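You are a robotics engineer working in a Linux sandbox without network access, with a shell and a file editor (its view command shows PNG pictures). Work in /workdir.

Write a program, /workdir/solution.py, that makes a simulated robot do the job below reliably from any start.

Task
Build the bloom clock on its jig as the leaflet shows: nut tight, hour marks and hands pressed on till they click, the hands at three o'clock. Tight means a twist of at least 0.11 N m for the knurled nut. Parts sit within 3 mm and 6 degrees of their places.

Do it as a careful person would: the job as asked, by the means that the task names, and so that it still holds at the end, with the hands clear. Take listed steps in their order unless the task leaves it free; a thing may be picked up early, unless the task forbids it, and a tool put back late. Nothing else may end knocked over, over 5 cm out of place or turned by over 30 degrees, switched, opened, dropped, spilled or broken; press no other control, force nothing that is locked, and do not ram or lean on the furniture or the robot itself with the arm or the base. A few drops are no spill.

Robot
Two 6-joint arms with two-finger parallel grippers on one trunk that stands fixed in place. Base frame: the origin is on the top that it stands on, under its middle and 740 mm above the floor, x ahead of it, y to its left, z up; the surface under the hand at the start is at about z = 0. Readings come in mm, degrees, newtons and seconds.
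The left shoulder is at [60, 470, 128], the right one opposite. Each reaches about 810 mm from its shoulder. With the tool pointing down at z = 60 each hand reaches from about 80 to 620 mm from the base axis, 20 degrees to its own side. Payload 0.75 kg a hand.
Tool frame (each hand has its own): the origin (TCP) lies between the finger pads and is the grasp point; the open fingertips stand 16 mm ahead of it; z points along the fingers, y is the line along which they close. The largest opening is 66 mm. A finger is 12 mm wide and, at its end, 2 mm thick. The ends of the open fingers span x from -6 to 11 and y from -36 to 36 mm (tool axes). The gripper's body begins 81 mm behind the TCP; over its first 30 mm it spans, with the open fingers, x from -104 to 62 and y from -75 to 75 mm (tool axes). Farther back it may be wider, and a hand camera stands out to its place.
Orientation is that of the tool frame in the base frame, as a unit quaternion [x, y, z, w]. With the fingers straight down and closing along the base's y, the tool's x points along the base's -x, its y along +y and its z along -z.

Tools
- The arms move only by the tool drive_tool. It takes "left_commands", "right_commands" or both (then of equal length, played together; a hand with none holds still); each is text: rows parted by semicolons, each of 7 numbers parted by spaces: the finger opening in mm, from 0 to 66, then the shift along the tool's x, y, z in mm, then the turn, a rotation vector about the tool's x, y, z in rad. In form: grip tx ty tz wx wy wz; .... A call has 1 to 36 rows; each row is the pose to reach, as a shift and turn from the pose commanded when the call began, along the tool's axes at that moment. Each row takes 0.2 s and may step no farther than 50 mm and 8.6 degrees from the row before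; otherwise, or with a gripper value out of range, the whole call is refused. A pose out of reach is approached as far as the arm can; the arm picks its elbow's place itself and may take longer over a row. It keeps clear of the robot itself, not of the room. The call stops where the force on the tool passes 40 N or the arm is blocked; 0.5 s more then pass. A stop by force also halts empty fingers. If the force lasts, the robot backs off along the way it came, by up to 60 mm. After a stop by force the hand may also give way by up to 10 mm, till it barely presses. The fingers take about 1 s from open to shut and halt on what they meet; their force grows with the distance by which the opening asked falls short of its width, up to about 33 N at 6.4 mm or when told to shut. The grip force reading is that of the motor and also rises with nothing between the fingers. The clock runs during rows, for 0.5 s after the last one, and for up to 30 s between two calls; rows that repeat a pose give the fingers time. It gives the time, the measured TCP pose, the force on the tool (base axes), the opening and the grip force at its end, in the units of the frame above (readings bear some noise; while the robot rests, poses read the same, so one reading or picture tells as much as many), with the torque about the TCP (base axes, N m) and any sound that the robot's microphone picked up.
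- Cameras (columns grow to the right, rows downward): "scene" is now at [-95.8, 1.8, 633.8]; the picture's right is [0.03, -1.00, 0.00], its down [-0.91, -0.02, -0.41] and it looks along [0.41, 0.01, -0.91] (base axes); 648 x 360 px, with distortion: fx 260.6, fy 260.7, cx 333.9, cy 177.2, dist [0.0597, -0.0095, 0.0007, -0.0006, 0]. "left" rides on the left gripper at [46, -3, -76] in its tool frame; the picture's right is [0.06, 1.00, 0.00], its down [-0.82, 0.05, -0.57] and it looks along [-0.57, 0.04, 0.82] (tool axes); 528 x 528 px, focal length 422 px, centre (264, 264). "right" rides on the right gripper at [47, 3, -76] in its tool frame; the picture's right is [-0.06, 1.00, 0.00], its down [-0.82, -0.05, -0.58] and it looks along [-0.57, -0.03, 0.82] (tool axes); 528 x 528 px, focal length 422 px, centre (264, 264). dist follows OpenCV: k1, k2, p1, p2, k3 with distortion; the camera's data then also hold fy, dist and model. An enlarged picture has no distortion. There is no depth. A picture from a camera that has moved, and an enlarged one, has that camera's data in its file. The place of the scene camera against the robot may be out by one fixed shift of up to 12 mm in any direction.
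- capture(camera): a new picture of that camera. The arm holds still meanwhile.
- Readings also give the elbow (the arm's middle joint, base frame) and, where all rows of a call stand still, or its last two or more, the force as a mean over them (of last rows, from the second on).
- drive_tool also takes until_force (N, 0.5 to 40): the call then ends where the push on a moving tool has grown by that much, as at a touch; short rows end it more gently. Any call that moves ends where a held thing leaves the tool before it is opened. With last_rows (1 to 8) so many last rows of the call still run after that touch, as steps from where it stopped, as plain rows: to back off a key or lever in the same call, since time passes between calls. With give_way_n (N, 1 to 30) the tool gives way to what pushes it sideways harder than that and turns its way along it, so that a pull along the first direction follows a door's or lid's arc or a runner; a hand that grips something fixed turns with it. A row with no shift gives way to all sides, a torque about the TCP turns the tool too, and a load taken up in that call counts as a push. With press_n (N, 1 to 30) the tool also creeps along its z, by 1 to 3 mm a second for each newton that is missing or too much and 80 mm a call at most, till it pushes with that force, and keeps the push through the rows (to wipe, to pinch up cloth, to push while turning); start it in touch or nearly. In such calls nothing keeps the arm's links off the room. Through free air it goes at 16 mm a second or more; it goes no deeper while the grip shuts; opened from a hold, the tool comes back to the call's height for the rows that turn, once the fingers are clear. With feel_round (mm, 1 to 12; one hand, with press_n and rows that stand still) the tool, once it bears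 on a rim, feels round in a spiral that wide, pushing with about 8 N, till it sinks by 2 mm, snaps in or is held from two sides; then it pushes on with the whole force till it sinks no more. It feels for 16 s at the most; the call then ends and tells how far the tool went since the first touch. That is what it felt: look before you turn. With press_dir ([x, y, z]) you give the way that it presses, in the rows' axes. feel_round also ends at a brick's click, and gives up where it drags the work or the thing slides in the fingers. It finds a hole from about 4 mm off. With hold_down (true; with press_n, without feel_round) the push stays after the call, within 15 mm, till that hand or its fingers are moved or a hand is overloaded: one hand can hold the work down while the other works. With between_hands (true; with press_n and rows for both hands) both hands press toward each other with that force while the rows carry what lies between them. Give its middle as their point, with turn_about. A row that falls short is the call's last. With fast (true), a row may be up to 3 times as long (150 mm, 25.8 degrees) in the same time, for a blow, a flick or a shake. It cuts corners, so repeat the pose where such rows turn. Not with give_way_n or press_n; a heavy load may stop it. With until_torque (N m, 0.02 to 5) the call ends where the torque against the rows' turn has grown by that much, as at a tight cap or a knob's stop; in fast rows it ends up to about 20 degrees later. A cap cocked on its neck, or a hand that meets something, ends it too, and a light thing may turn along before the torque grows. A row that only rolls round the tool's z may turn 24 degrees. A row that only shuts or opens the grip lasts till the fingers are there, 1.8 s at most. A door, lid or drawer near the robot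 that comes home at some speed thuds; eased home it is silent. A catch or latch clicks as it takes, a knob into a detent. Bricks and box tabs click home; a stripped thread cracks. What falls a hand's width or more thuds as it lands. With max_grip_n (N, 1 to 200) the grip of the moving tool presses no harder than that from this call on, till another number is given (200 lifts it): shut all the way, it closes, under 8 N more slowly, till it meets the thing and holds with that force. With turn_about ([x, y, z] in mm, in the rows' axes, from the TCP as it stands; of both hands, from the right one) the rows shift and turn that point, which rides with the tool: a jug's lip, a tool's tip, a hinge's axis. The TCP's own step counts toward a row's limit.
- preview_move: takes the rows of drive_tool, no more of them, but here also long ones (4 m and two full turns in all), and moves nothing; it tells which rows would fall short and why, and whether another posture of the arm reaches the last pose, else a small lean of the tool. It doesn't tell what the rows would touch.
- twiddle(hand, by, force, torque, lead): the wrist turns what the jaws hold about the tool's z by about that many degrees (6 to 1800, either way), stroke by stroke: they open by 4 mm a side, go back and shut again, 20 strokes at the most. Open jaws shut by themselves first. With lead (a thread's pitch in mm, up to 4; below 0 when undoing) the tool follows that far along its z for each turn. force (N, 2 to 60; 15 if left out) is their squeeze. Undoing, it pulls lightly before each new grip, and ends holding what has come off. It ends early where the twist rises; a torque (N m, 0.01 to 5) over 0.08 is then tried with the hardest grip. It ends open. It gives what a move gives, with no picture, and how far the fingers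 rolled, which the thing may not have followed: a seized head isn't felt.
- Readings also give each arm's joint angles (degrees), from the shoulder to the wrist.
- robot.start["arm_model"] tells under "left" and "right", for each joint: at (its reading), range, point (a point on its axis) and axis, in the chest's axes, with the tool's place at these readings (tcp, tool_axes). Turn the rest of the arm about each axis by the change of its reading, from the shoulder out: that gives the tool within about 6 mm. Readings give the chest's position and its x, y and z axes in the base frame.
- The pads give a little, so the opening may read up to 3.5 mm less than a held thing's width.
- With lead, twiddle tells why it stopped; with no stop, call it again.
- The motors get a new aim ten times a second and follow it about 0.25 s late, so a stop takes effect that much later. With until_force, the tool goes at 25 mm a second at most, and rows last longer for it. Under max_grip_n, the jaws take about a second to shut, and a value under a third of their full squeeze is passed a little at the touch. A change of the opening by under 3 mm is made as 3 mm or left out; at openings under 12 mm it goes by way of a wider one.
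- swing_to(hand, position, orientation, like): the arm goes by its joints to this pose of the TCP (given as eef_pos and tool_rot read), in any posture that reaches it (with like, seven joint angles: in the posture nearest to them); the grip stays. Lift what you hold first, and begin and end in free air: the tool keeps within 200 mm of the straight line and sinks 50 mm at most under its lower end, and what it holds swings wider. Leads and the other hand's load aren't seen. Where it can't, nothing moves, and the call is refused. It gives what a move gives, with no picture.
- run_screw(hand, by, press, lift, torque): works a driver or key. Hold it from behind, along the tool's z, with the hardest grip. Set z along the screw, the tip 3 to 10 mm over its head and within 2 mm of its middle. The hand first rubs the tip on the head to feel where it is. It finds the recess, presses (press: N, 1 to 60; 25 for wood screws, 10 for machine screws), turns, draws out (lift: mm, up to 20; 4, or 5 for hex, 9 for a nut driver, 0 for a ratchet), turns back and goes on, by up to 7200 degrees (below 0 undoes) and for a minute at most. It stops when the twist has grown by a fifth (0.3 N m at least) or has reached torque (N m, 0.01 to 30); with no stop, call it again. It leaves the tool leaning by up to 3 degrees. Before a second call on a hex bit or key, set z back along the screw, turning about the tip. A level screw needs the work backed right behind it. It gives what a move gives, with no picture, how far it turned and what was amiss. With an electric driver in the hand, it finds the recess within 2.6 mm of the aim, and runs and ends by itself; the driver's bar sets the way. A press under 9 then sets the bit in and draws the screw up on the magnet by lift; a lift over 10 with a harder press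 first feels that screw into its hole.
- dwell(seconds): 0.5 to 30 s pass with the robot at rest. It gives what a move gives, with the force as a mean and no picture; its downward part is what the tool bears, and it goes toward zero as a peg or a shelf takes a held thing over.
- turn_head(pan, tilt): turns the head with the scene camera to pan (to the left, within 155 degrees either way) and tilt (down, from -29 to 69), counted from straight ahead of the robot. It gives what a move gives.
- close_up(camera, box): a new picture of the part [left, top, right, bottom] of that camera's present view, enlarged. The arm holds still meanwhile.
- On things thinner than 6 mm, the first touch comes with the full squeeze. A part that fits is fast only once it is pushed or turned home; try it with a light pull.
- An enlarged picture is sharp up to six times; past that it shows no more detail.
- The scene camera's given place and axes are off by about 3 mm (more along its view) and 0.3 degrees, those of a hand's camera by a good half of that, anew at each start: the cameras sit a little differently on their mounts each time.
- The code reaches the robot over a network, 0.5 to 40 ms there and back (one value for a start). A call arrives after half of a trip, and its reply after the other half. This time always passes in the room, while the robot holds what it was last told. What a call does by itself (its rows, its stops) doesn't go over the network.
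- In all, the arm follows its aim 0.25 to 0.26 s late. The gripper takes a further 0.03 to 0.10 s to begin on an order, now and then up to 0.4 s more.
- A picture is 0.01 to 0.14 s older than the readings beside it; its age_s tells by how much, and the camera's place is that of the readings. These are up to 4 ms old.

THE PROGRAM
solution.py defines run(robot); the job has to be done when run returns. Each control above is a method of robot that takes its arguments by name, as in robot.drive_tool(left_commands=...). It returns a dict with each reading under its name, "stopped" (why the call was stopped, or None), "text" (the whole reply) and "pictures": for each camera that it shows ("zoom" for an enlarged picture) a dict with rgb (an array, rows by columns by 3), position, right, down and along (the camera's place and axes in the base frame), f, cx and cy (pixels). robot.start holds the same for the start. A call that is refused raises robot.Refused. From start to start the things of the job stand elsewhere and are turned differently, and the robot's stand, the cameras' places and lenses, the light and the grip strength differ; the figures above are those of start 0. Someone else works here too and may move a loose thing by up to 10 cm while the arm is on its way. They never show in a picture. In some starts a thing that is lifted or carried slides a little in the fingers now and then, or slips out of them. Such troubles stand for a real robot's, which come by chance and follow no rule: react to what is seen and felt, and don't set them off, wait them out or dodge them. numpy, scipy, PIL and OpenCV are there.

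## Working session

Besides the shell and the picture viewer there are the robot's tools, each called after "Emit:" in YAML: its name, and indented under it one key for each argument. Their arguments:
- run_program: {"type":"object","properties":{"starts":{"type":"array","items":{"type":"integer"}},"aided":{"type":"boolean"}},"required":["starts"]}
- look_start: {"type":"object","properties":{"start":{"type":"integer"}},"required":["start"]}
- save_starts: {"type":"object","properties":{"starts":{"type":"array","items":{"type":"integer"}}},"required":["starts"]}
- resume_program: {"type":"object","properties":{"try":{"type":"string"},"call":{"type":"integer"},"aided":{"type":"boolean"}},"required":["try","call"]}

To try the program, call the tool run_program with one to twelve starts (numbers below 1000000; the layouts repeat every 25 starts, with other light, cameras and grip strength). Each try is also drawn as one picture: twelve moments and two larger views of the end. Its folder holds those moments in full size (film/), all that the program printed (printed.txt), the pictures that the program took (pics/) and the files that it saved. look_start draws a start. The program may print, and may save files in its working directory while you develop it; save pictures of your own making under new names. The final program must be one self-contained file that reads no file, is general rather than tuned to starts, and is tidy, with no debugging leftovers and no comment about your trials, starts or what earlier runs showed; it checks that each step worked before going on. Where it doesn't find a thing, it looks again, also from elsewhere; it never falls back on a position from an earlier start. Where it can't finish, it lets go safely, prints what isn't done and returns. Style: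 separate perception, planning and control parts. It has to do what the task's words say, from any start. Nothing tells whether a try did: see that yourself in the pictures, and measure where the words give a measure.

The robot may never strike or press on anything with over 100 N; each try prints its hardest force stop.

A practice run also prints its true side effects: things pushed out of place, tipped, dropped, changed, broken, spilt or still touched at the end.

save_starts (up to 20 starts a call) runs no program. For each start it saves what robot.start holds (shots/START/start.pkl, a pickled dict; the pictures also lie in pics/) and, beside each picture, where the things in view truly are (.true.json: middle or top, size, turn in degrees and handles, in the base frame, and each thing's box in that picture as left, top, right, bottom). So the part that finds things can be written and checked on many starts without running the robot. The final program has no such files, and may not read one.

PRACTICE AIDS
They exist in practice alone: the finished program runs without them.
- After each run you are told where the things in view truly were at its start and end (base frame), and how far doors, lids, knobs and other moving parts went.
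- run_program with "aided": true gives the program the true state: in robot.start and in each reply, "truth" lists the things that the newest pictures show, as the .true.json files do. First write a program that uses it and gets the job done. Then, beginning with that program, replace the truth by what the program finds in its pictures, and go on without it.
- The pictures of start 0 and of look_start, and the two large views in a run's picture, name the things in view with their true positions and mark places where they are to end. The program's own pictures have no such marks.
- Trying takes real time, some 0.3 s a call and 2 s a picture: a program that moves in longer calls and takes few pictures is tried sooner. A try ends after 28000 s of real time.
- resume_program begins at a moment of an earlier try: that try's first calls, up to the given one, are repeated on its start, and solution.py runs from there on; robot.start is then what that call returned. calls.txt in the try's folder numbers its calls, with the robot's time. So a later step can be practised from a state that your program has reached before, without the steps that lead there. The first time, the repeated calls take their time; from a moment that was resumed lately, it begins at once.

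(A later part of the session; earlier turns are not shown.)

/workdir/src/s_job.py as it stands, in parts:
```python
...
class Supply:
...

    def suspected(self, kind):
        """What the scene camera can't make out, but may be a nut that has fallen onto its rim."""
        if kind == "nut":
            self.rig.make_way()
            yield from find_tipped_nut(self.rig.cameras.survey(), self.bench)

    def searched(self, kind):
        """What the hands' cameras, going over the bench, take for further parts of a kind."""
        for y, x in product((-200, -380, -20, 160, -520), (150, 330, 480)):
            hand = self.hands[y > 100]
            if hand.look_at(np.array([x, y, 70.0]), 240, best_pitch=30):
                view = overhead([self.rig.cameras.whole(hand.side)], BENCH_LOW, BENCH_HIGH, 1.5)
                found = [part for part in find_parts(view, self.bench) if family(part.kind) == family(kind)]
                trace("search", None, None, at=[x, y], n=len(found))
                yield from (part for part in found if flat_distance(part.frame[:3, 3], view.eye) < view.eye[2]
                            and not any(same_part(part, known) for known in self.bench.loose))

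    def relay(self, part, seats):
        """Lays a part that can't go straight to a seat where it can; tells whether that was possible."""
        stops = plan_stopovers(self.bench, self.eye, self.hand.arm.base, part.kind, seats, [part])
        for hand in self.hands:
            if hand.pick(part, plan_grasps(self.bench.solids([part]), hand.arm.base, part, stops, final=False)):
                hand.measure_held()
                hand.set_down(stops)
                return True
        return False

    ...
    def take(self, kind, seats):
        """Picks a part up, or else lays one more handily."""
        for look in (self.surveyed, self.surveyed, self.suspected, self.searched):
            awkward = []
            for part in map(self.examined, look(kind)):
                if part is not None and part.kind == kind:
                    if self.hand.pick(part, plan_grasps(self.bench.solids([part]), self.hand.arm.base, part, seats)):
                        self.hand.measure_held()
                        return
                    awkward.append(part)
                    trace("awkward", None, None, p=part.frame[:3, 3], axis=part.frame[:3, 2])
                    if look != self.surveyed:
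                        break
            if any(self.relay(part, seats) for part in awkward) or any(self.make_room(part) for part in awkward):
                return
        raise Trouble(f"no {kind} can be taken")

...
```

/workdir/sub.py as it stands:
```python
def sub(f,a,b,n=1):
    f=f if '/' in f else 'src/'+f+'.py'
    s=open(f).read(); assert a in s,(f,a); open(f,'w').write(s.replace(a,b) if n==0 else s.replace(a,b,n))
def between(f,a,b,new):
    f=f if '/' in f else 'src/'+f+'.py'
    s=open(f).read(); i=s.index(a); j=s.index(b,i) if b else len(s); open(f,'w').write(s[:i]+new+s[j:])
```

Emit:
run_program:
  starts: [201,168,185,194]
  aided: false

```text
start 201: the program ran to its end; ended at 490 s after 494 calls; force stops 0; side effects: none; picture: runs/093_start201/film.png
truly, at the start (base frame, mm): clock movement middle [36.0, -197.0, 25.0], turned -160.0 degrees; rubber washer middle [353.0, -357.0, 23.0], turned -90.0 degrees; painted clock face middle [205.0, 142.0, 48.0], turned -56.0 degrees; knurled nut middle [173.0, -243.0, 5.0], turned 27.0 degrees; large hour mark middle [447.0, -119.0, 7.0], turned -62.0 degrees; small hour mark middle [262.0, -184.0, 7.0], turned -146.0 degrees; small hour mark middle [317.0, -247.0, 14.0], turned -90.0 degrees; large hour mark middle [445.0, -179.0, 7.0], turned -120.0 degrees; small hour mark middle [317.0, -283.0, 14.0], turned -90.0 degrees; small hour mark middle [317.0, -319.0, 14.0], turned -90.0 degrees; large hour mark middle [460.0, -295.0, 7.0], turned 121.0 degrees; small hour mark middle [465.0, -82.0, 7.0], turned -26.0 degrees; small hour mark middle [455.0, -257.0, 7.0], turned 30.0 degrees; large hour mark middle [562.0, -337.0, 7.0], turned -180.0 degrees; small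 hour mark middle [353.0, -283.0, 14.0], turned -90.0 degrees; small hour mark middle [463.0, -350.0, 7.0], turned 152.0 degrees
truly, at the end (base frame, mm): clock movement middle [307.0, -60.0, 65.0], turned -180.0 degrees; painted clock face middle [308.0, -61.0, 62.0], turned -90.0 degrees; knurled nut middle [307.0, -60.0, 75.0], turned 165.0 degrees; large hour mark middle [447.0, -119.0, 7.0], turned -62.0 degrees; small hour mark middle [262.0, -184.0, 7.0], turned -146.0 degrees; small hour mark middle [317.0, -247.0, 14.0], turned -90.0 degrees; large hour mark middle [445.0, -179.0, 7.0], turned -120.0 degrees; small hour mark middle [317.0, -283.0, 14.0], turned -90.0 degrees; small hour mark middle [317.0, -319.0, 14.0], turned -90.0 degrees; large hour mark middle [460.0, -295.0, 7.0], turned 121.0 degrees; large hour mark middle [562.0, -337.0, 7.0], turned -180.0 degrees; small hour mark middle [353.0, -283.0, 14.0], turned -90.0 degrees; small hour mark middle [463.0, -350.0, 7.0], turned 152.0 degrees; hour hand middle [84.0, -278.0, 4.0], turned -109.0 degrees; minute hand middle [350.0, -457.0, 4.0], turned 176.0 degrees; oak frame strip middle [312.0, 359.0, 11.0], turned 180.0 degrees
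nut: the nut is no longer where it was
laid [ 184. -251.   11.] way 0 t 350.3
  suspects [([189, -255], 1.1), ([42, -167], 0.5)]
nut: an arm was stopped: stopped in row 7 (right hand): the held thing left the tool; the commanded pose is now the measured one
  suspects [([189, -258], 1.2), ([42, -168], 0.5)]
done

start 168: the program ran to its end; ended at 518 s after 447 calls; force stops 0; side effects: none; picture: runs/093_start168/film.png
truly, at the start (base frame, mm): clock movement middle [232.0, -170.0, 25.0], turned 135.0 degrees; rubber washer middle [403.0, -357.0, 23.0], turned -90.0 degrees; painted clock face middle [272.0, 141.0, 48.0], turned -95.0 degrees; knurled nut middle [121.0, -159.0, 5.0], turned 19.0 degrees; large hour mark middle [460.0, -139.0, 7.0], turned -33.0 degrees; small hour mark middle [332.0, -161.0, 7.0], turned 130.0 degrees; small hour mark middle [315.0, -218.0, 7.0], turned 24.0 degrees; large hour mark middle [502.0, -227.0, 7.0], turned 27.0 degrees; small hour mark middle [228.0, -240.0, 7.0], turned 66.0 degrees; small hour mark middle [258.0, -330.0, 7.0], turned 94.0 degrees; large hour mark middle [439.0, -283.0, 14.0], turned -90.0 degrees; small hour mark middle [411.0, -168.0, 7.0], turned 22.0 degrees; small hour mark middle [439.0, -249.0, 14.0], turned -30.0 degrees; large hour mark middle [573.0, -236.0, 7.0], turned -101.0 degrees; small hour mark middle [403.0, -283.0, 14.0], turned -90.0 degrees; small hour mark middle [403.0, -319.0, 14.0], turned -90.0 degrees
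truly, at the end (base frame, mm): clock movement middle [358.0, -61.0, 65.0], turned 90.0 degrees; painted clock face middle [359.0, -61.0, 62.0], turned -90.0 degrees; knurled nut middle [358.0, -61.0, 75.0], turned -127.0 degrees; large hour mark middle [460.0, -139.0, 7.0], turned -33.0 degrees; small hour mark middle [332.0, -161.0, 7.0], turned 130.0 degrees; small hour mark middle [315.0, -218.0, 7.0], turned 24.0 degrees; large hour mark middle [502.0, -227.0, 7.0], turned 27.0 degrees; small hour mark middle [228.0, -240.0, 7.0], turned 66.0 degrees; small hour mark middle [258.0, -330.0, 7.0], turned 94.0 degrees; large hour mark middle [439.0, -283.0, 14.0], turned -90.0 degrees; small hour mark middle [411.0, -168.0, 7.0], turned 22.0 degrees; small hour mark middle [439.0, -249.0, 14.0], turned -30.0 degrees; large hour mark middle [573.0, -236.0, 7.0], turned -101.0 degrees; small hour mark middle [403.0, -283.0, 14.0], turned -90.0 degrees; small hour mark middle [403.0, -319.0, 14.0], turned -90.0 degrees; hour hand middle [190.0, -353.0, 4.0], turned 14.0 degrees
laid [ 154. -234.   11.] way 150 t 336.4
laid [ 134. -129.   11.] way -150 t 393.9
  suspects [([134, -128], 1.5), ([79, -169], 0.5)]
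laid [ 150. -236.   11.] way 90 t 453.2
  suspects [([151, -229], 0.8), ([79, -170], 0.5)]
done

start 185: the program ran to its end; ended at 511 s after 483 calls; force stops 0; side effects: none; picture: runs/093_start185/film.png
truly, at the start (base frame, mm): clock movement middle [178.0, -248.0, 25.0], turned -34.0 degrees; rubber washer middle [403.0, -407.0, 23.0], turned -90.0 degrees; painted clock face middle [298.0, 102.0, 48.0], turned -93.0 degrees; knurled nut middle [264.0, -261.0, 5.0], turned -115.0 degrees; large hour mark middle [514.0, -82.0, 7.0], turned -7.0 degrees; small hour mark middle [312.0, -260.0, 7.0], turned 135.0 degrees; small hour mark middle [367.0, -297.0, 14.0], turned -90.0 degrees; large hour mark middle [524.0, -205.0, 7.0], turned -98.0 degrees; small hour mark middle [367.0, -333.0, 14.0], turned -90.0 degrees; small hour mark middle [367.0, -369.0, 14.0], turned -90.0 degrees; large hour mark middle [530.0, -284.0, 7.0], turned -140.0 degrees; small hour mark middle [485.0, -258.0, 7.0], turned -11.0 degrees; small hour mark middle [520.0, -161.0, 7.0], turned 117.0 degrees; large hour mark middle [439.0, -369.0, 14.0], turned -90.0 degrees; small hour mark middle [403.0, -333.0, 14.0], turned -90.0 degrees; small hour mark middle [300.0, -215.0, 7.0], turned 19.0 degrees
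truly, at the end (base frame, mm): clock movement middle [357.0, -111.0, 65.0], turned -90.0 degrees; painted clock face middle [357.0, -111.0, 62.0], turned -90.0 degrees; knurled nut middle [357.0, -111.0, 75.0], turned 43.0 degrees; large hour mark middle [514.0, -82.0, 7.0], turned -7.0 degrees; small hour mark middle [312.0, -260.0, 7.0], turned 135.0 degrees; small hour mark middle [367.0, -297.0, 14.0], turned -90.0 degrees; large hour mark middle [524.0, -205.0, 7.0], turned -98.0 degrees; small hour mark middle [367.0, -333.0, 14.0], turned -90.0 degrees; small hour mark middle [367.0, -369.0, 14.0], turned -90.0 degrees; large hour mark middle [530.0, -284.0, 7.0], turned -140.0 degrees; small hour mark middle [485.0, -258.0, 7.0], turned -11.0 degrees; small hour mark middle [520.0, -161.0, 7.0], turned 117.0 degrees; large hour mark middle [439.0, -369.0, 14.0], turned -90.0 degrees; small hour mark middle [403.0, -333.0, 14.0], turned -90.0 degrees; small hour mark middle [300.0, -215.0, 7.0], turned 19.0 degrees; hour hand middle [235.0, -350.0, 4.0], turned 81.0 degrees
laid [ 149. -156.   11.] way 75 t 334.3
  suspects [([153, -153], 2.1), ([93, -216], 1.3), ([197, 31], 0.7), ([211, -275], 0.6), ([235, 248], 0.5)]
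laid [ 212. -237.   11.] way 120 t 375.2
  suspects [([211, -233], 1.8), ([93, -215], 1.3), ([197, 35], 0.7), ([209, -276], 0.6), ([235, 249], 0.6)]
laid [ 155. -152.   11.] way -180 t 431.0
  suspects [([156, -159], 1.7), ([94, -217], 1.2), ([199, 29], 0.7), ([210, -275], 0.6), ([235, 248], 0.6)]
done

start 194: the program ran to its end; ended at 443 s after 455 calls; force stops 0; side effects: none; picture: runs/093_start194/film.png
truly, at the start (base frame, mm): clock movement middle [148.0, -87.0, 25.0], turned -32.0 degrees; rubber washer middle [353.0, -357.0, 23.0], turned -90.0 degrees; painted clock face middle [224.0, 201.0, 48.0], turned -112.0 degrees; knurled nut middle [169.0, -217.0, 5.0], turned -167.0 degrees; large hour mark middle [389.0, -211.0, 14.0], turned -90.0 degrees; small hour mark middle [317.0, -211.0, 14.0], turned -90.0 degrees; large hour mark middle [389.0, -247.0, 14.0], turned -90.0 degrees; small hour mark middle [317.0, -283.0, 14.0], turned -90.0 degrees; small hour mark middle [222.0, -219.0, 7.0], turned 60.0 degrees; large hour mark middle [389.0, -283.0, 14.0], turned -90.0 degrees; small hour mark middle [321.0, -162.0, 7.0], turned -162.0 degrees; large hour mark middle [441.0, -313.0, 7.0], turned -24.0 degrees; small hour mark middle [197.0, -306.0, 7.0], turned -89.0 degrees; small hour mark middle [260.0, -344.0, 6.0], turned -63.0 degrees; hour hand middle [297.0, -416.0, 4.0], turned -138.0 degrees; minute hand middle [206.0, -383.0, 4.0], turned 140.0 degrees
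truly, at the end (base frame, mm): clock movement middle [307.0, -61.0, 65.0], turned -90.0 degrees; painted clock face middle [308.0, -61.0, 62.0], turned -90.0 degrees; knurled nut middle [307.0, -61.0, 75.0], turned -9.0 degrees; large hour mark middle [389.0, -211.0, 14.0], turned -90.0 degrees; small hour mark middle [317.0, -211.0, 14.0], turned -90.0 degrees; large hour mark middle [389.0, -247.0, 14.0], turned -90.0 degrees; small hour mark middle [317.0, -283.0, 14.0], turned -90.0 degrees; large hour mark middle [389.0, -283.0, 14.0], turned -90.0 degrees; small hour mark middle [321.0, -162.0, 7.0], turned -162.0 degrees; large hour mark middle [441.0, -313.0, 7.0], turned -24.0 degrees; hour hand middle [297.0, -416.0, 4.0], turned -138.0 degrees; minute hand middle [206.0, -383.0, 4.0], turned 140.0 degrees; oak frame strip middle [312.0, 359.0, 11.0], turned 180.0 degrees; oak frame strip middle [308.0, 411.0, 11.0], turned -1.0 degrees; oak frame strip middle [312.0, 463.0, 11.0], turned -179.0 degrees; pin holder middle [353.0, -283.0, 13.0], turned -90.0 degrees
laid [ 366. -434.   11.] way 45 t 301.5
  suspects [([371, -428], 2.2), ([39, -170], 1.2), ([147, 79], 0.6), ([148, -225], 0.5), ([184, 292], 0.5)]
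nut: the nut can't be brought to its place as it is held
laid [ 365. -429.   11.] way -15 t 390.9
  suspects [([371, -432], 1.5), ([39, -170], 1.1), ([144, 76], 0.6), ([148, -226], 0.5), ([184, 295], 0.4)]
done
```

```bash
cd /workdir; cat > tmp/ed.py <<'EOF'
from sub import *
sub('src/s_job.py','(self.surveyed, self.surveyed, self.suspected, self.searched)','(self.surveyed, self.surveyed, self.searched, self.suspected)')
s=open('src/s_job.py').read()
a=s.index('    def suspected('); b=s.index('    def searched('); c=s.index('    def relay(')
open('src/s_job.py','w').write(s[:a]+s[b:c]+s[a:b]+s[c:])
EOF
PYTHONPATH=. python3 tmp/ed.py; ./final.sh; python3 tmp/lint.py; diff tmp/final_092.py solution.py; cp solution.py tmp/final_094.py; cp -r src tmp/src_094
```

```text
unused top ['run']
unused attrs set()
nest_side unused ['frame']  
finger_outline unused ['frame']  
move unused [] UNDEFINED ['SQUEEZE']
long []
blank3 []
[]
872a873,884
> def find_tipped_nut(view, bench):
>     """Grey spots with sharp edges that nothing known accounts for, the clearest few; a nut on its rim is one."""
>     per_mm, light = view.scale(np.zeros(3)), brightness(view)
>     grey = cv2.erode((view.rgb.min(2) > 0.7 * view.rgb.max(2)).astype(np.uint8), np.ones((3, 3)))
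>     edges = np.abs(cv2.GaussianBlur(light, (0, 0), 0.5 * per_mm) - cv2.GaussianBlur(light, (0, 0), 1.5 * per_mm))
>     kernel = ring_kernel(0, 15, 12, per_mm)
>     strength = cv2.filter2D(np.minimum(edges, 10) * grey, -1, kernel + 2 * np.minimum(kernel, 0))
>     peaks = np.argwhere((strength == cv2.dilate(strength, np.ones((41, 41)))) & (strength > 0.2))[:, ::-1] + 0.5
>     feet = [bench.foot_under(view, pixel, 11) for pixel in peaks[np.argsort(-values_at(strength, peaks))]]
>     return [Part("nut", pose(foot)) for foot in feet if foot[2] < NEST_FLOOR and bench.may_lie_at(foot)][:5]
> 
> 
2821a2834,2839
>     def suspected(self, kind):
>         """What the scene camera can't make out, but may be a nut that has fallen onto its rim."""
>         if kind == "nut":
>             self.rig.make_way()
>             yield from find_tipped_nut(self.rig.cameras.survey(), self.bench)
> 
2848c2866
<         for look in (self.surveyed, self.surveyed, self.searched):
---
>         for look in (self.surveyed, self.surveyed, self.searched, self.suspected):
2856c2874
<                     if look == self.searched:
---
>                     if look != self.surveyed:
```

Emit:
run_program:
  starts: [200,202,203,205,206,208,209,211,213,214,217,220]
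  aided: false

```text
start 200: the program ran to its end; ended at 1295 s after 1062 calls; force stops 0; side effects: none; picture: runs/094_start200/film.png
truly, at the start (base frame, mm): clock movement middle [197.0, -165.0, 25.0], turned 7.0 degrees; rubber washer middle [353.0, -357.0, 23.0], turned -90.0 degrees; painted clock face middle [250.0, 177.0, 48.0], turned -124.0 degrees; knurled nut middle [252.0, -284.0, 5.0], turned -14.0 degrees; large hour mark middle [427.0, -140.0, 7.0], turned -92.0 degrees; small hour mark middle [310.0, -161.0, 7.0], turned 172.0 degrees; small hour mark middle [233.0, -239.0, 7.0], turned -153.0 degrees; large hour mark middle [454.0, -228.0, 7.0], turned -1.0 degrees; small hour mark middle [317.0, -283.0, 14.0], turned -90.0 degrees; small hour mark middle [269.0, -338.0, 7.0], turned -66.0 degrees; large hour mark middle [494.0, -352.0, 7.0], turned 22.0 degrees; small hour mark middle [272.0, -184.0, 7.0], turned 124.0 degrees; small hour mark middle [353.0, -247.0, 14.0], turned -90.0 degrees; large hour mark middle [389.0, -319.0, 14.0], turned -90.0 degrees; small hour mark middle [353.0, -283.0, 14.0], turned -90.0 degrees; hour hand middle [148.0, -296.0, 4.0], turned 35.0 degrees
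truly, at the end (base frame, mm): painted clock face middle [307.0, -60.0, 62.0], turned -90.0 degrees; knurled nut middle [307.0, -61.0, 69.0], turned -3.0 degrees; large hour mark middle [307.0, 14.0, 67.0], turned -106.0 degrees; small hour mark middle [344.0, 4.0, 67.0], turned 31.0 degrees; small hour mark middle [371.0, -97.0, 67.0], turned -167.0 degrees; large hour mark middle [381.0, -60.0, 67.0], turned 15.0 degrees; small hour mark middle [344.0, -124.0, 67.0], turned -74.0 degrees; small hour mark middle [243.0, -23.0, 67.0], turned -36.0 degrees; large hour mark middle [233.0, -61.0, 67.0], turned 97.0 degrees; small hour mark middle [371.0, -23.0, 67.0], turned 64.0 degrees; small hour mark middle [243.0, -97.0, 67.0], turned -76.0 degrees; large hour mark middle [307.0, -134.0, 67.0], turned -60.0 degrees; small hour mark middle [270.0, -124.0, 67.0], turned -59.0 degrees; small hour mark middle [270.0, 4.0, 67.0], turned -113.0 degrees; hour hand middle [307.0, -81.0, 79.0], turned -90.0 degrees; minute hand middle [337.0, -61.0, 87.0], turned -90.0 degrees
The clock is built.

start 202: the program ran to its end; ended at 1244 s after 1035 calls; force stops 0; side effects: none; picture: runs/094_start202/film.png
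truly, at the start (base frame, mm): clock movement middle [414.0, 36.0, 25.0], turned -70.0 degrees; rubber washer middle [353.0, -357.0, 23.0], turned -90.0 degrees; painted clock face middle [304.0, 209.0, 48.0], turned -69.0 degrees; knurled nut middle [92.0, -225.0, 5.0], turned -154.0 degrees; large hour mark middle [405.0, -166.0, 7.0], turned 31.0 degrees; small hour mark middle [180.0, -190.0, 7.0], turned -84.0 degrees; small hour mark middle [317.0, -247.0, 14.0], turned -90.0 degrees; large hour mark middle [389.0, -247.0, 14.0], turned -90.0 degrees; small hour mark middle [153.0, -310.0, 7.0], turned 129.0 degrees; small hour mark middle [179.0, -375.0, 7.0], turned -74.0 degrees; large hour mark middle [389.0, -283.0, 14.0], turned -90.0 degrees; small hour mark middle [245.0, -208.0, 7.0], turned -110.0 degrees; small hour mark middle [268.0, -261.0, 7.0], turned -171.0 degrees; large hour mark middle [459.0, -382.0, 7.0], turned -31.0 degrees; small hour mark middle [353.0, -283.0, 14.0], turned -90.0 degrees; small hour mark middle [285.0, -294.0, 6.0], turned -92.0 degrees
truly, at the end (base frame, mm): painted clock face middle [308.0, -60.0, 62.0], turned -89.0 degrees; knurled nut middle [308.0, -60.0, 69.0], turned -168.0 degrees; large hour mark middle [306.0, 14.0, 67.0], turned 48.0 degrees; small hour mark middle [243.0, -24.0, 67.0], turned -70.0 degrees; small hour mark middle [244.0, -98.0, 67.0], turned -75.0 degrees; large hour mark middle [234.0, -61.0, 67.0], turned -60.0 degrees; small hour mark middle [372.0, -96.0, 67.0], turned -154.0 degrees; small hour mark middle [270.0, 3.0, 67.0], turned 78.0 degrees; large hour mark middle [309.0, -134.0, 67.0], turned -74.0 degrees; small hour mark middle [371.0, -22.0, 67.0], turned -51.0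 degrees; small hour mark middle [344.0, 5.0, 67.0], turned -27.0 degrees; large hour mark middle [382.0, -59.0, 67.0], turned 30.0 degrees; small hour mark middle [272.0, -125.0, 67.0], turned -60.0 degrees; small hour mark middle [346.0, -123.0, 67.0], turned -101.0 degrees; hour hand middle [308.0, -80.0, 79.0], turned -90.0 degrees; minute hand middle [338.0, -60.0, 87.0], turned -90.0 degrees
movement: the movement is not between the fingers
getting clear: an arm was stopped: stopped in row 9 (right hand): the held thing left the tool; the commanded pose is now the measured one
The clock is built.

start 203: the program ran to its end; ended at 1232 s after 1015 calls; force stops 0; side effects: none; picture: runs/094_start203/film.png
truly, at the start (base frame, mm): clock movement middle [188.0, -145.0, 25.0], turned -64.0 degrees; rubber washer middle [403.0, -357.0, 23.0], turned -90.0 degrees; painted clock face middle [311.0, 136.0, 48.0], turned -78.0 degrees; knurled nut middle [170.0, -266.0, 5.0], turned 155.0 degrees; large hour mark middle [484.0, -268.0, 7.0], turned -4.0 degrees; small hour mark middle [367.0, -247.0, 14.0], turned -90.0 degrees; large hour mark middle [439.0, -247.0, 14.0], turned -90.0 degrees; small hour mark middle [289.0, -257.0, 7.0], turned -180.0 degrees; large hour mark middle [485.0, -361.0, 7.0], turned 96.0 degrees; small hour mark middle [403.0, -247.0, 14.0], turned -90.0 degrees; large hour mark middle [439.0, -319.0, 14.0], turned -90.0 degrees; small hour mark middle [403.0, -319.0, 14.0], turned -90.0 degrees; hour hand middle [211.0, -318.0, 4.0], turned -35.0 degrees; minute hand middle [231.0, -512.0, 4.0], turned -26.0 degrees; oak frame strip middle [362.0, 463.0, 11.0], turned -179.0 degrees; oak frame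 strip middle [358.0, 515.0, 11.0], turned 0.0 degrees
truly, at the end (base frame, mm): painted clock face middle [358.0, -61.0, 62.0], turned -89.0 degrees; knurled nut middle [358.0, -61.0, 69.0], turned 149.0 degrees; large hour mark middle [357.0, 13.0, 67.0], turned 70.0 degrees; small hour mark middle [422.0, -23.0, 67.0], turned 50.0 degrees; small hour mark middle [294.0, -24.0, 67.0], turned -32.0 degrees; large hour mark middle [432.0, -60.0, 67.0], turned -31.0 degrees; small hour mark middle [396.0, -125.0, 67.0], turned 165.0 degrees; small hour mark middle [322.0, -125.0, 67.0], turned -166.0 degrees; large hour mark middle [359.0, -135.0, 67.0], turned 126.0 degrees; small hour mark middle [394.0, 4.0, 67.0], turned -123.0 degrees; small hour mark middle [422.0, -97.0, 67.0], turned -62.0 degrees; large hour mark middle [284.0, -61.0, 67.0], turned -45.0 degrees; small hour mark middle [320.0, 3.0, 67.0], turned 8.0 degrees; small hour mark middle [294.0, -98.0, 67.0], turned -61.0 degrees; hour hand middle [358.0, -81.0, 79.0], turned -90.0 degrees; minute hand middle [387.0, -61.0, 87.0], turned -91.0 degrees
The clock is built.

start 205: the program ran to its end; ended at 1173 s after 966 calls; force stops 0; side effects: none; picture: runs/094_start205/film.png
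truly, at the start (base frame, mm): clock movement middle [207.0, -222.0, 25.0], turned 57.0 degrees; rubber washer middle [353.0, -357.0, 23.0], turned -90.0 degrees; painted clock face middle [336.0, 132.0, 48.0], turned -79.0 degrees; knurled nut middle [216.0, -328.0, 5.0], turned -103.0 degrees; large hour mark middle [390.0, -183.0, 8.0], turned 37.0 degrees; large hour mark middle [389.0, -247.0, 14.0], turned -90.0 degrees; large hour mark middle [440.0, -235.0, 7.0], turned -5.0 degrees; large hour mark middle [437.0, -327.0, 7.0], turned -46.0 degrees; small hour mark middle [353.0, -283.0, 14.0], turned -90.0 degrees; small hour mark middle [353.0, -319.0, 14.0], turned -90.0 degrees; hour hand middle [18.0, -290.0, 4.0], turned -149.0 degrees; minute hand middle [293.0, -467.0, 4.0], turned 100.0 degrees; oak frame strip middle [312.0, 463.0, 11.0], turned -179.0 degrees; oak frame strip middle [308.0, 515.0, 11.0], turned 0.0 degrees; oak frame strip middle [308.0, 411.0, 11.0], turned -1.0 degrees; pin holder middle [353.0, -283.0, 13.0], turned -90.0 degrees
truly, at the end (base frame, mm): painted clock face middle [308.0, -60.0, 62.0], turned -91.0 degrees; knurled nut middle [308.0, -61.0, 69.0], turned -93.0 degrees; large hour mark middle [310.0, 14.0, 67.0], turned 60.0 degrees; small hour mark middle [371.0, -99.0, 67.0], turned -91.0 degrees; small hour mark middle [373.0, -25.0, 67.0], turned 135.0 degrees; large hour mark middle [307.0, -134.0, 67.0], turned -61.0 degrees; small hour mark middle [272.0, 4.0, 67.0], turned 24.0 degrees; small hour mark middle [344.0, -125.0, 67.0], turned -76.0 degrees; large hour mark middle [382.0, -62.0, 67.0], turned 24.0 degrees; small hour mark middle [346.0, 3.0, 67.0], turned 102.0 degrees; small hour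 mark middle [245.0, -22.0, 67.0], turned 14.0 degrees; large hour mark middle [234.0, -59.0, 67.0], turned 14.0 degrees; small hour mark middle [270.0, -124.0, 67.0], turned -61.0 degrees; small hour mark middle [243.0, -96.0, 67.0], turned -61.0 degrees; hour hand middle [308.0, -81.0, 79.0], turned -90.0 degrees; minute hand middle [337.0, -61.0, 87.0], turned -90.0 degrees
The clock is built.

start 206: the program ran to its end; ended at 1141 s after 942 calls; force stops 0; side effects: none; picture: runs/094_start206/film.png
truly, at the start (base frame, mm): clock movement middle [184.0, -356.0, 25.0], turned -70.0 degrees; rubber washer middle [403.0, -407.0, 23.0], turned -90.0 degrees; painted clock face middle [403.0, 158.0, 48.0], turned -77.0 degrees; knurled nut middle [240.0, -239.0, 5.0], turned -91.0 degrees; large hour mark middle [503.0, -145.0, 7.0], turned 57.0 degrees; small hour mark middle [309.0, -236.0, 7.0], turned -80.0 degrees; large hour mark middle [439.0, -297.0, 14.0], turned -90.0 degrees; small hour mark middle [335.0, -316.0, 6.0], turned 91.0 degrees; small hour mark middle [367.0, -369.0, 14.0], turned -90.0 degrees; large hour mark middle [512.0, -289.0, 7.0], turned -76.0 degrees; large hour mark middle [544.0, -375.0, 7.0], turned 50.0 degrees; small hour mark middle [403.0, -333.0, 14.0], turned -90.0 degrees; small hour mark middle [403.0, -369.0, 14.0], turned -90.0 degrees; hour hand middle [291.0, -336.0, 4.0], turned -170.0 degrees; minute hand middle [232.0, -464.0, 4.0], turned -68.0 degrees; oak frame strip middle [358.0, 465.0, 11.0], turned 0.0 degrees
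truly, at the end (base frame, mm): painted clock face middle [358.0, -109.0, 62.0], turned -90.0 degrees; knurled nut middle [357.0, -109.0, 69.0], turned -109.0 degrees; large hour mark middle [432.0, -110.0, 67.0], turned 86.0 degrees; small hour mark middle [396.0, -45.0, 67.0], turned -130.0 degrees; small hour mark middle [294.0, -146.0, 67.0], turned -67.0 degrees; large hour mark middle [284.0, -108.0, 67.0], turned -61.0 degrees; small hour mark middle [321.0, -173.0, 67.0], turned 152.0 degrees; small hour mark middle [395.0, -173.0, 67.0], turned -61.0 degrees; large hour mark middle [359.0, -35.0, 67.0], turned -47.0 degrees; small hour mark middle [322.0, -45.0, 67.0], turned -135.0 degrees; small hour mark middle [422.0, -73.0, 67.0], turned 8.0 degrees; large hour mark middle [357.0, -183.0, 67.0], turned 78.0 degrees; small hour mark middle [294.0, -72.0, 67.0], turned -61.0 degrees; small hour mark middle [422.0, -147.0, 67.0], turned -60.0 degrees; hour hand middle [357.0, -129.0, 79.0], turned -90.0 degrees; minute hand middle [387.0, -110.0, 87.0], turned -91.0 degrees
The clock is built.

start 208: the program ran to its end; ended at 1316 s after 1059 calls; force stops 0; side effects: none; picture: runs/094_start208/film.png
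truly, at the start (base frame, mm): clock movement middle [143.0, -185.0, 25.0], turned -144.0 degrees; rubber washer middle [353.0, -357.0, 23.0], turned -90.0 degrees; painted clock face middle [267.0, 205.0, 48.0], turned -125.0 degrees; knurled nut middle [152.0, -262.0, 5.0], turned 68.0 degrees; large hour mark middle [377.0, -161.0, 7.0], turned 170.0 degrees; small hour mark middle [130.0, -91.0, 7.0], turned 121.0 degrees; small hour mark middle [215.0, -178.0, 7.0], turned -140.0 degrees; large hour mark middle [389.0, -247.0, 14.0], turned -90.0 degrees; small hour mark middle [284.0, -307.0, 6.0], turned 89.0 degrees; small hour mark middle [258.0, -231.0, 7.0], turned -6.0 degrees; large hour mark middle [389.0, -283.0, 14.0], turned -90.0 degrees; small hour mark middle [200.0, -119.0, 7.0], turned 111.0 degrees; small hour mark middle [353.0, -247.0, 14.0], turned -90.0 degrees; large hour mark middle [389.0, -319.0, 14.0], turned -90.0 degrees; small hour mark middle [240.0, -270.0, 7.0], turned -121.0 degrees; small hour mark middle [353.0, -319.0, 14.0], turned -90.0 degrees
truly, at the end (base frame, mm): painted clock face middle [308.0, -60.0, 62.0], turned -90.0 degrees; knurled nut middle [307.0, -60.0, 69.0], turned 66.0 degrees; large hour mark middle [308.0, 14.0, 67.0], turned 123.0 degrees; small hour mark middle [372.0, -23.0, 67.0], turned 136.0 degrees; small hour mark middle [244.0, -23.0, 67.0], turned -126.0 degrees; large hour mark middle [308.0, -134.0, 67.0], turned -75.0 degrees; small hour mark middle [345.0, 4.0, 67.0], turned -171.0 degrees; small hour mark middle [372.0, -97.0, 67.0], turned -7.0 degrees; large hour mark middle [234.0, -60.0, 67.0], turned -60.0 degrees; small hour mark middle [271.0, 4.0, 67.0], turned 156.0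 degrees; small hour mark middle [271.0, -124.0, 67.0], turned -62.0 degrees; large hour mark middle [382.0, -60.0, 67.0], turned -30.0 degrees; small hour mark middle [345.0, -124.0, 67.0], turned -120.0 degrees; small hour mark middle [244.0, -97.0, 67.0], turned -61.0 degrees; hour hand middle [307.0, -80.0, 79.0], turned -90.0 degrees; minute hand middle [337.0, -61.0, 87.0], turned -90.0 degrees
The clock is built.

start 209: the program ran to its end; ended at 1157 s after 989 calls; force stops 0; side effects: none; picture: runs/094_start209/film.png
truly, at the start (base frame, mm): clock movement middle [134.0, -60.0, 25.0], turned 35.0 degrees; rubber washer middle [353.0, -357.0, 23.0], turned -90.0 degrees; painted clock face middle [315.0, 171.0, 48.0], turned -77.0 degrees; knurled nut middle [135.0, -235.0, 5.0], turned -95.0 degrees; large hour mark middle [258.0, -182.0, 7.0], turned -128.0 degrees; small hour mark middle [152.0, -139.0, 7.0], turned 19.0 degrees; small hour mark middle [359.0, -154.0, 7.0], turned -152.0 degrees; large hour mark middle [515.0, -250.0, 7.0], turned 154.0 degrees; small hour mark middle [317.0, -283.0, 14.0], turned -90.0 degrees; small hour mark middle [317.0, -319.0, 14.0], turned -90.0 degrees; large hour mark middle [465.0, -245.0, 7.0], turned -47.0 degrees; small hour mark middle [353.0, -211.0, 14.0], turned -90.0 degrees; small hour mark middle [432.0, -193.0, 7.0], turned 95.0 degrees; large hour mark middle [448.0, -317.0, 7.0], turned -161.0 degrees; small hour mark middle [353.0, -283.0, 14.0], turned -90.0 degrees; small hour mark middle [353.0, -319.0, 14.0], turned -90.0 degrees
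truly, at the end (base frame, mm): painted clock face middle [308.0, -60.0, 62.0], turned -91.0 degrees; knurled nut middle [308.0, -60.0, 69.0], turned -114.0 degrees; large hour mark middle [307.0, -134.0, 67.0], turned -129.0 degrees; small hour mark middle [272.0, 4.0, 67.0], turned 65.0 degrees; small hour mark middle [372.0, -24.0, 67.0], turned 74.0 degrees; large hour mark middle [309.0, 14.0, 67.0], turned -146.0 degrees; small hour mark middle [244.0, -22.0, 67.0], turned -46.0 degrees; small hour mark middle [243.0, -96.0, 67.0], turned -61.0 degrees; large hour mark middle [382.0, -61.0, 67.0], turned -34.0 degrees; small hour mark middle [371.0, -98.0, 67.0], turned -89.0 degrees; small hour mark middle [345.0, 3.0, 67.0], turned 157.0 degrees; large hour mark middle [234.0, -59.0, 67.0], turned -115.0 degrees; small hour mark middle [344.0, -125.0, 67.0], turned -75.0 degrees; small hour mark middle [270.0, -124.0, 67.0], turned -61.0 degrees; hour hand middle [308.0, -80.0, 79.0], turned -91.0 degrees; minute hand middle [338.0, -61.0, 87.0], turned -92.0 degrees
washer: an arm was stopped: stopped in row 17 (right hand): the held thing left the tool; the commanded pose is now the measured one
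The clock is built.

start 211: the program ran to its end; ended at 1200 s after 1012 calls; force stops 0; side effects: none; picture: runs/094_start211/film.png
truly, at the start (base frame, mm): clock movement middle [124.0, -144.0, 25.0], turned -80.0 degrees; rubber washer middle [403.0, -407.0, 23.0], turned -90.0 degrees; painted clock face middle [347.0, 73.0, 48.0], turned -56.0 degrees; knurled nut middle [276.0, -393.0, 5.0], turned -155.0 degrees; large hour mark middle [439.0, -261.0, 14.0], turned -90.0 degrees; small hour mark middle [367.0, -261.0, 14.0], turned -90.0 degrees; small hour mark middle [367.0, -297.0, 14.0], turned -90.0 degrees; large hour mark middle [439.0, -297.0, 14.0], turned -90.0 degrees; small hour mark middle [367.0, -333.0, 14.0], turned -90.0 degrees; small hour mark middle [209.0, -306.0, 7.0], turned -175.0 degrees; large hour mark middle [484.0, -354.0, 7.0], turned 129.0 degrees; small hour mark middle [485.0, -212.0, 7.0], turned 135.0 degrees; small hour mark middle [403.0, -297.0, 14.0], turned -90.0 degrees; large hour mark middle [342.0, -520.0, 7.0], turned -109.0 degrees; small hour mark middle [227.0, -351.0, 7.0], turned 136.0 degrees; hour hand middle [143.0, -323.0, 4.0], turned 159.0 degrees
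truly, at the end (base frame, mm): painted clock face middle [359.0, -110.0, 62.0], turned -91.0 degrees; knurled nut middle [358.0, -110.0, 69.0], turned -132.0 degrees; large hour mark middle [433.0, -111.0, 67.0], turned -77.0 degrees; small hour mark middle [296.0, -72.0, 67.0], turned -61.0 degrees; small hour mark middle [321.0, -174.0, 67.0], turned -76.0 degrees; large hour mark middle [358.0, -184.0, 67.0], turned -91.0 degrees; small hour mark middle [423.0, -148.0, 67.0], turned -76.0 degrees; small hour mark middle [424.0, -74.0, 67.0], turned -102.0 degrees; large hour mark middle [360.0, -36.0, 67.0], turned -175.0 degrees; small hour mark middle [397.0, -46.0, 67.0], turned 148.0 degrees; small hour mark middle [395.0, -175.0, 67.0], turned -76.0 degrees; large hour mark middle [285.0, -109.0, 67.0], turned -37.0 degrees; small hour mark middle [294.0, -146.0, 67.0], turned 165.0 degrees; small hour mark middle [323.0, -45.0, 67.0], turned 65.0 degrees; hour hand middle [358.0, -130.0, 79.0], turned -90.0 degrees; minute hand middle [388.0, -110.0, 87.0], turned -90.0 degrees
large mark 2: the large mark is no longer where it was
The clock is built.

start 213: the program ran to its end; ended at 1433 s after 1173 calls; force stops 0; side effects: none; picture: runs/094_start213/film.png
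truly, at the start (base frame, mm): clock movement middle [135.0, -83.0, 25.0], turned -109.0 degrees; rubber washer middle [377.0, -395.0, 23.0], turned -101.0 degrees; painted clock face middle [371.0, 110.0, 48.0], turned -67.0 degrees; knurled nut middle [260.0, -186.0, 5.0], turned -86.0 degrees; small hour mark middle [370.0, -245.0, 14.0], turned -101.0 degrees; small hour mark middle [363.0, -280.0, 14.0], turned -101.0 degrees; large hour mark middle [518.0, -133.0, 7.0], turned 21.0 degrees; small hour mark middle [356.0, -315.0, 14.0], turned -101.0 degrees; small hour mark middle [349.0, -351.0, 14.0], turned -101.0 degrees; large hour mark middle [532.0, -195.0, 7.0], turned -24.0 degrees; small hour mark middle [438.0, -223.0, 6.0], turned 164.0 degrees; small hour mark middle [470.0, -109.0, 7.0], turned -12.0 degrees; large hour mark middle [420.0, -365.0, 14.0], turned -101.0 degrees; small hour mark middle [384.0, -358.0, 14.0], turned -101.0 degrees; hour hand middle [219.0, -278.0, 4.0], turned 101.0 degrees; minute hand middle [216.0, -466.0, 4.0], turned 155.0 degrees
truly, at the end (base frame, mm): painted clock face middle [359.0, -60.0, 62.0], turned -90.0 degrees; knurled nut middle [359.0, -60.0, 69.0], turned -103.0 degrees; large hour mark middle [359.0, 14.0, 67.0], turned 94.0 degrees; small hour mark middle [295.0, -23.0, 67.0], turned -42.0 degrees; small hour mark middle [423.0, -96.0, 67.0], turned -39.0 degrees; large hour mark middle [433.0, -59.0, 67.0], turned 36.0 degrees; small hour mark middle [423.0, -22.0, 67.0], turned -147.0 degrees; small hour mark middle [322.0, 4.0, 67.0], turned -14.0 degrees; large hour mark middle [359.0, -134.0, 67.0], turned -9.0 degrees; small hour mark middle [396.0, 5.0, 67.0], turned 159.0 degrees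; small hour mark middle [396.0, -124.0, 67.0], turned 51.0 degrees; large hour mark middle [285.0, -60.0, 67.0], turned -58.0 degrees; small hour mark middle [295.0, -97.0, 67.0], turned -153.0 degrees; small hour mark middle [322.0, -124.0, 67.0], turned -60.0 degrees; hour hand middle [358.0, -80.0, 79.0], turned -91.0 degrees; minute hand middle [388.0, -60.0, 87.0], turned -90.0 degrees
small mark 8: the small mark is no longer where it was
The clock is built.

start 214: the program ran to its end; ended at 1233 s after 1016 calls; force stops 0; side effects: none; picture: runs/094_start214/film.png
truly, at the start (base frame, mm): clock movement middle [159.0, -157.0, 25.0], turned -178.0 degrees; rubber washer middle [403.0, -357.0, 23.0], turned -90.0 degrees; painted clock face middle [314.0, 135.0, 48.0], turned -55.0 degrees; knurled nut middle [150.0, -249.0, 5.0], turned -77.0 degrees; large hour mark middle [477.0, -224.0, 7.0], turned -157.0 degrees; small hour mark middle [238.0, -217.0, 7.0], turned -54.0 degrees; small hour mark middle [274.0, -244.0, 7.0], turned -149.0 degrees; large hour mark middle [439.0, -247.0, 14.0], turned -90.0 degrees; small hour mark middle [256.0, -352.0, 7.0], turned -82.0 degrees; small hour mark middle [356.0, -428.0, 7.0], turned -12.0 degrees; large hour mark middle [439.0, -283.0, 14.0], turned -90.0 degrees; small hour mark middle [403.0, -247.0, 14.0], turned -90.0 degrees; large hour mark middle [524.0, -244.0, 7.0], turned -88.0 degrees; small hour mark middle [304.0, -169.0, 7.0], turned -70.0 degrees; hour hand middle [204.0, -322.0, 4.0], turned 102.0 degrees; minute hand middle [250.0, -433.0, 4.0], turned -44.0 degrees
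truly, at the end (base frame, mm): painted clock face middle [359.0, -60.0, 62.0], turned -90.0 degrees; knurled nut middle [358.0, -60.0, 69.0], turned -104.0 degrees; large hour mark middle [433.0, -61.0, 67.0], turned -112.0 degrees; small hour mark middle [321.0, -124.0, 67.0], turned -54.0 degrees; small hour mark middle [422.0, -98.0, 67.0], turned -91.0 degrees; large hour mark middle [285.0, -60.0, 67.0], turned -68.0 degrees; small hour mark middle [322.0, 4.0, 67.0], turned 37.0 degrees; small hour mark middle [295.0, -23.0, 67.0], turned 42.0 degrees; large hour mark middle [358.0, -134.0, 67.0], turned -77.0 degrees; small hour mark middle [423.0, -24.0, 67.0], turned -32.0 degrees; small hour mark middle [294.0, -97.0, 67.0], turned -61.0 degrees; large hour mark middle [359.0, 14.0, 67.0], turned -28.0 degrees; small hour mark middle [396.0, 4.0, 67.0], turned -102.0 degrees; small hour mark middle [395.0, -125.0, 67.0], turned 77.0 degrees; hour hand middle [358.0, -80.0, 79.0], turned -90.0 degrees; minute hand middle [388.0, -60.0, 87.0], turned -91.0 degrees
nut: the nut is no longer where it was
The clock is built.

start 217: the program ran to its end; ended at 1255 s after 981 calls; force stops 0; side effects: none; picture: runs/094_start217/film.png
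truly, at the start (base frame, mm): clock movement middle [431.0, 17.0, 25.0], turned 81.0 degrees; rubber washer middle [353.0, -357.0, 23.0], turned -90.0 degrees; painted clock face middle [210.0, 151.0, 48.0], turned -62.0 degrees; knurled nut middle [207.0, -170.0, 5.0], turned 68.0 degrees; large hour mark middle [482.0, -80.0, 7.0], turned -9.0 degrees; small hour mark middle [183.0, -59.0, 7.0], turned -130.0 degrees; small hour mark middle [271.0, -239.0, 7.0], turned 78.0 degrees; large hour mark middle [389.0, -247.0, 14.0], turned -90.0 degrees; small hour mark middle [212.0, -295.0, 7.0], turned 171.0 degrees; small hour mark middle [317.0, -319.0, 14.0], turned -90.0 degrees; large hour mark middle [472.0, -305.0, 7.0], turned -132.0 degrees; small hour mark middle [439.0, -154.0, 7.0], turned -51.0 degrees; small hour mark middle [447.0, -237.0, 7.0], turned -121.0 degrees; large hour mark middle [474.0, -379.0, 7.0], turned -180.0 degrees; small hour mark middle [353.0, -283.0, 14.0], turned -90.0 degrees; small hour mark middle [441.0, -342.0, 7.0], turned 151.0 degrees
truly, at the end (base frame, mm): clock movement middle [308.0, -60.0, 65.0], turned 90.0 degrees; painted clock face middle [307.0, -61.0, 62.0], turned -90.0 degrees; knurled nut middle [308.0, -60.0, 69.0], turned 66.0 degrees; large hour mark middle [307.0, 13.0, 67.0], turned 6.0 degrees; small hour mark middle [371.0, -98.0, 67.0], turned -83.0 degrees; small hour mark middle [344.0, 3.0, 67.0], turned 88.0 degrees; large hour mark middle [233.0, -61.0, 67.0], turned -61.0 degrees; small hour mark middle [243.0, -24.0, 67.0], turned -159.0 degrees; small hour mark middle [344.0, -125.0, 67.0], turned -76.0 degrees; large hour mark middle [381.0, -61.0, 67.0], turned -102.0 degrees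; small hour mark middle [371.0, -24.0, 67.0], turned -36.0 degrees; small hour mark middle [270.0, 3.0, 67.0], turned -91.0 degrees; large hour mark middle [307.0, -135.0, 67.0], turned -106.0 degrees; small hour mark middle [270.0, -125.0, 67.0], turned -62.0 degrees; small hour mark middle [243.0, -98.0, 67.0], turned -166.0 degrees; hour hand middle [308.0, -80.0, 79.0], turned -90.0 degrees
The clock is built.

start 220: the program ran to its end; ended at 1213 s after 1013 calls; force stops 0; side effects: none; picture: runs/094_start220/film.png
truly, at the start (base frame, mm): clock movement middle [160.0, -237.0, 25.0], turned -79.0 degrees; rubber washer middle [403.0, -357.0, 23.0], turned -90.0 degrees; painted clock face middle [311.0, 179.0, 48.0], turned -93.0 degrees; knurled nut middle [206.0, -152.0, 5.0], turned -165.0 degrees; large hour mark middle [480.0, -101.0, 7.0], turned 16.0 degrees; small hour mark middle [294.0, -201.0, 7.0], turned 175.0 degrees; small hour mark middle [367.0, -247.0, 14.0], turned -90.0 degrees; large hour mark middle [439.0, -247.0, 14.0], turned -90.0 degrees; small hour mark middle [367.0, -283.0, 14.0], turned -90.0 degrees; small hour mark middle [367.0, -319.0, 14.0], turned -90.0 degrees; large hour mark middle [546.0, -295.0, 7.0], turned 48.0 degrees; large hour mark middle [500.0, -309.0, 7.0], turned 19.0 degrees; small hour mark middle [403.0, -283.0, 14.0], turned -90.0 degrees; small hour mark middle [472.0, -326.0, 6.0], turned -97.0 degrees; hour hand middle [179.0, -328.0, 4.0], turned -21.0 degrees; minute hand middle [403.0, -453.0, 4.0], turned 174.0 degrees
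truly, at the end (base frame, mm): painted clock face middle [358.0, -60.0, 62.0], turned -89.0 degrees; knurled nut middle [358.0, -60.0, 69.0], turned 177.0 degrees; large hour mark middle [432.0, -59.0, 67.0], turned 76.0 degrees; small hour mark middle [321.0, 4.0, 67.0], turned -127.0 degrees; small hour mark middle [423.0, -97.0, 67.0], turned -46.0 degrees; large hour mark middle [284.0, -61.0, 67.0], turned -60.0 degrees; small hour mark middle [396.0, -124.0, 67.0], turned -76.0 degrees; small hour mark middle [295.0, -98.0, 67.0], turned -60.0 degrees; large hour mark middle [359.0, -134.0, 67.0], turned 78.0 degrees; small hour mark middle [294.0, -24.0, 67.0], turned -16.0 degrees; small hour mark middle [422.0, -23.0, 67.0], turned 177.0 degrees; large hour mark middle [358.0, 14.0, 67.0], turned 20.0 degrees; small hour mark middle [322.0, -125.0, 67.0], turned -61.0 degrees; small hour mark middle [395.0, 4.0, 67.0], turned 49.0 degrees; hour hand middle [358.0, -80.0, 79.0], turned -90.0 degrees; minute hand middle [388.0, -60.0, 87.0], turned -91.0 degrees
The clock is built.
```

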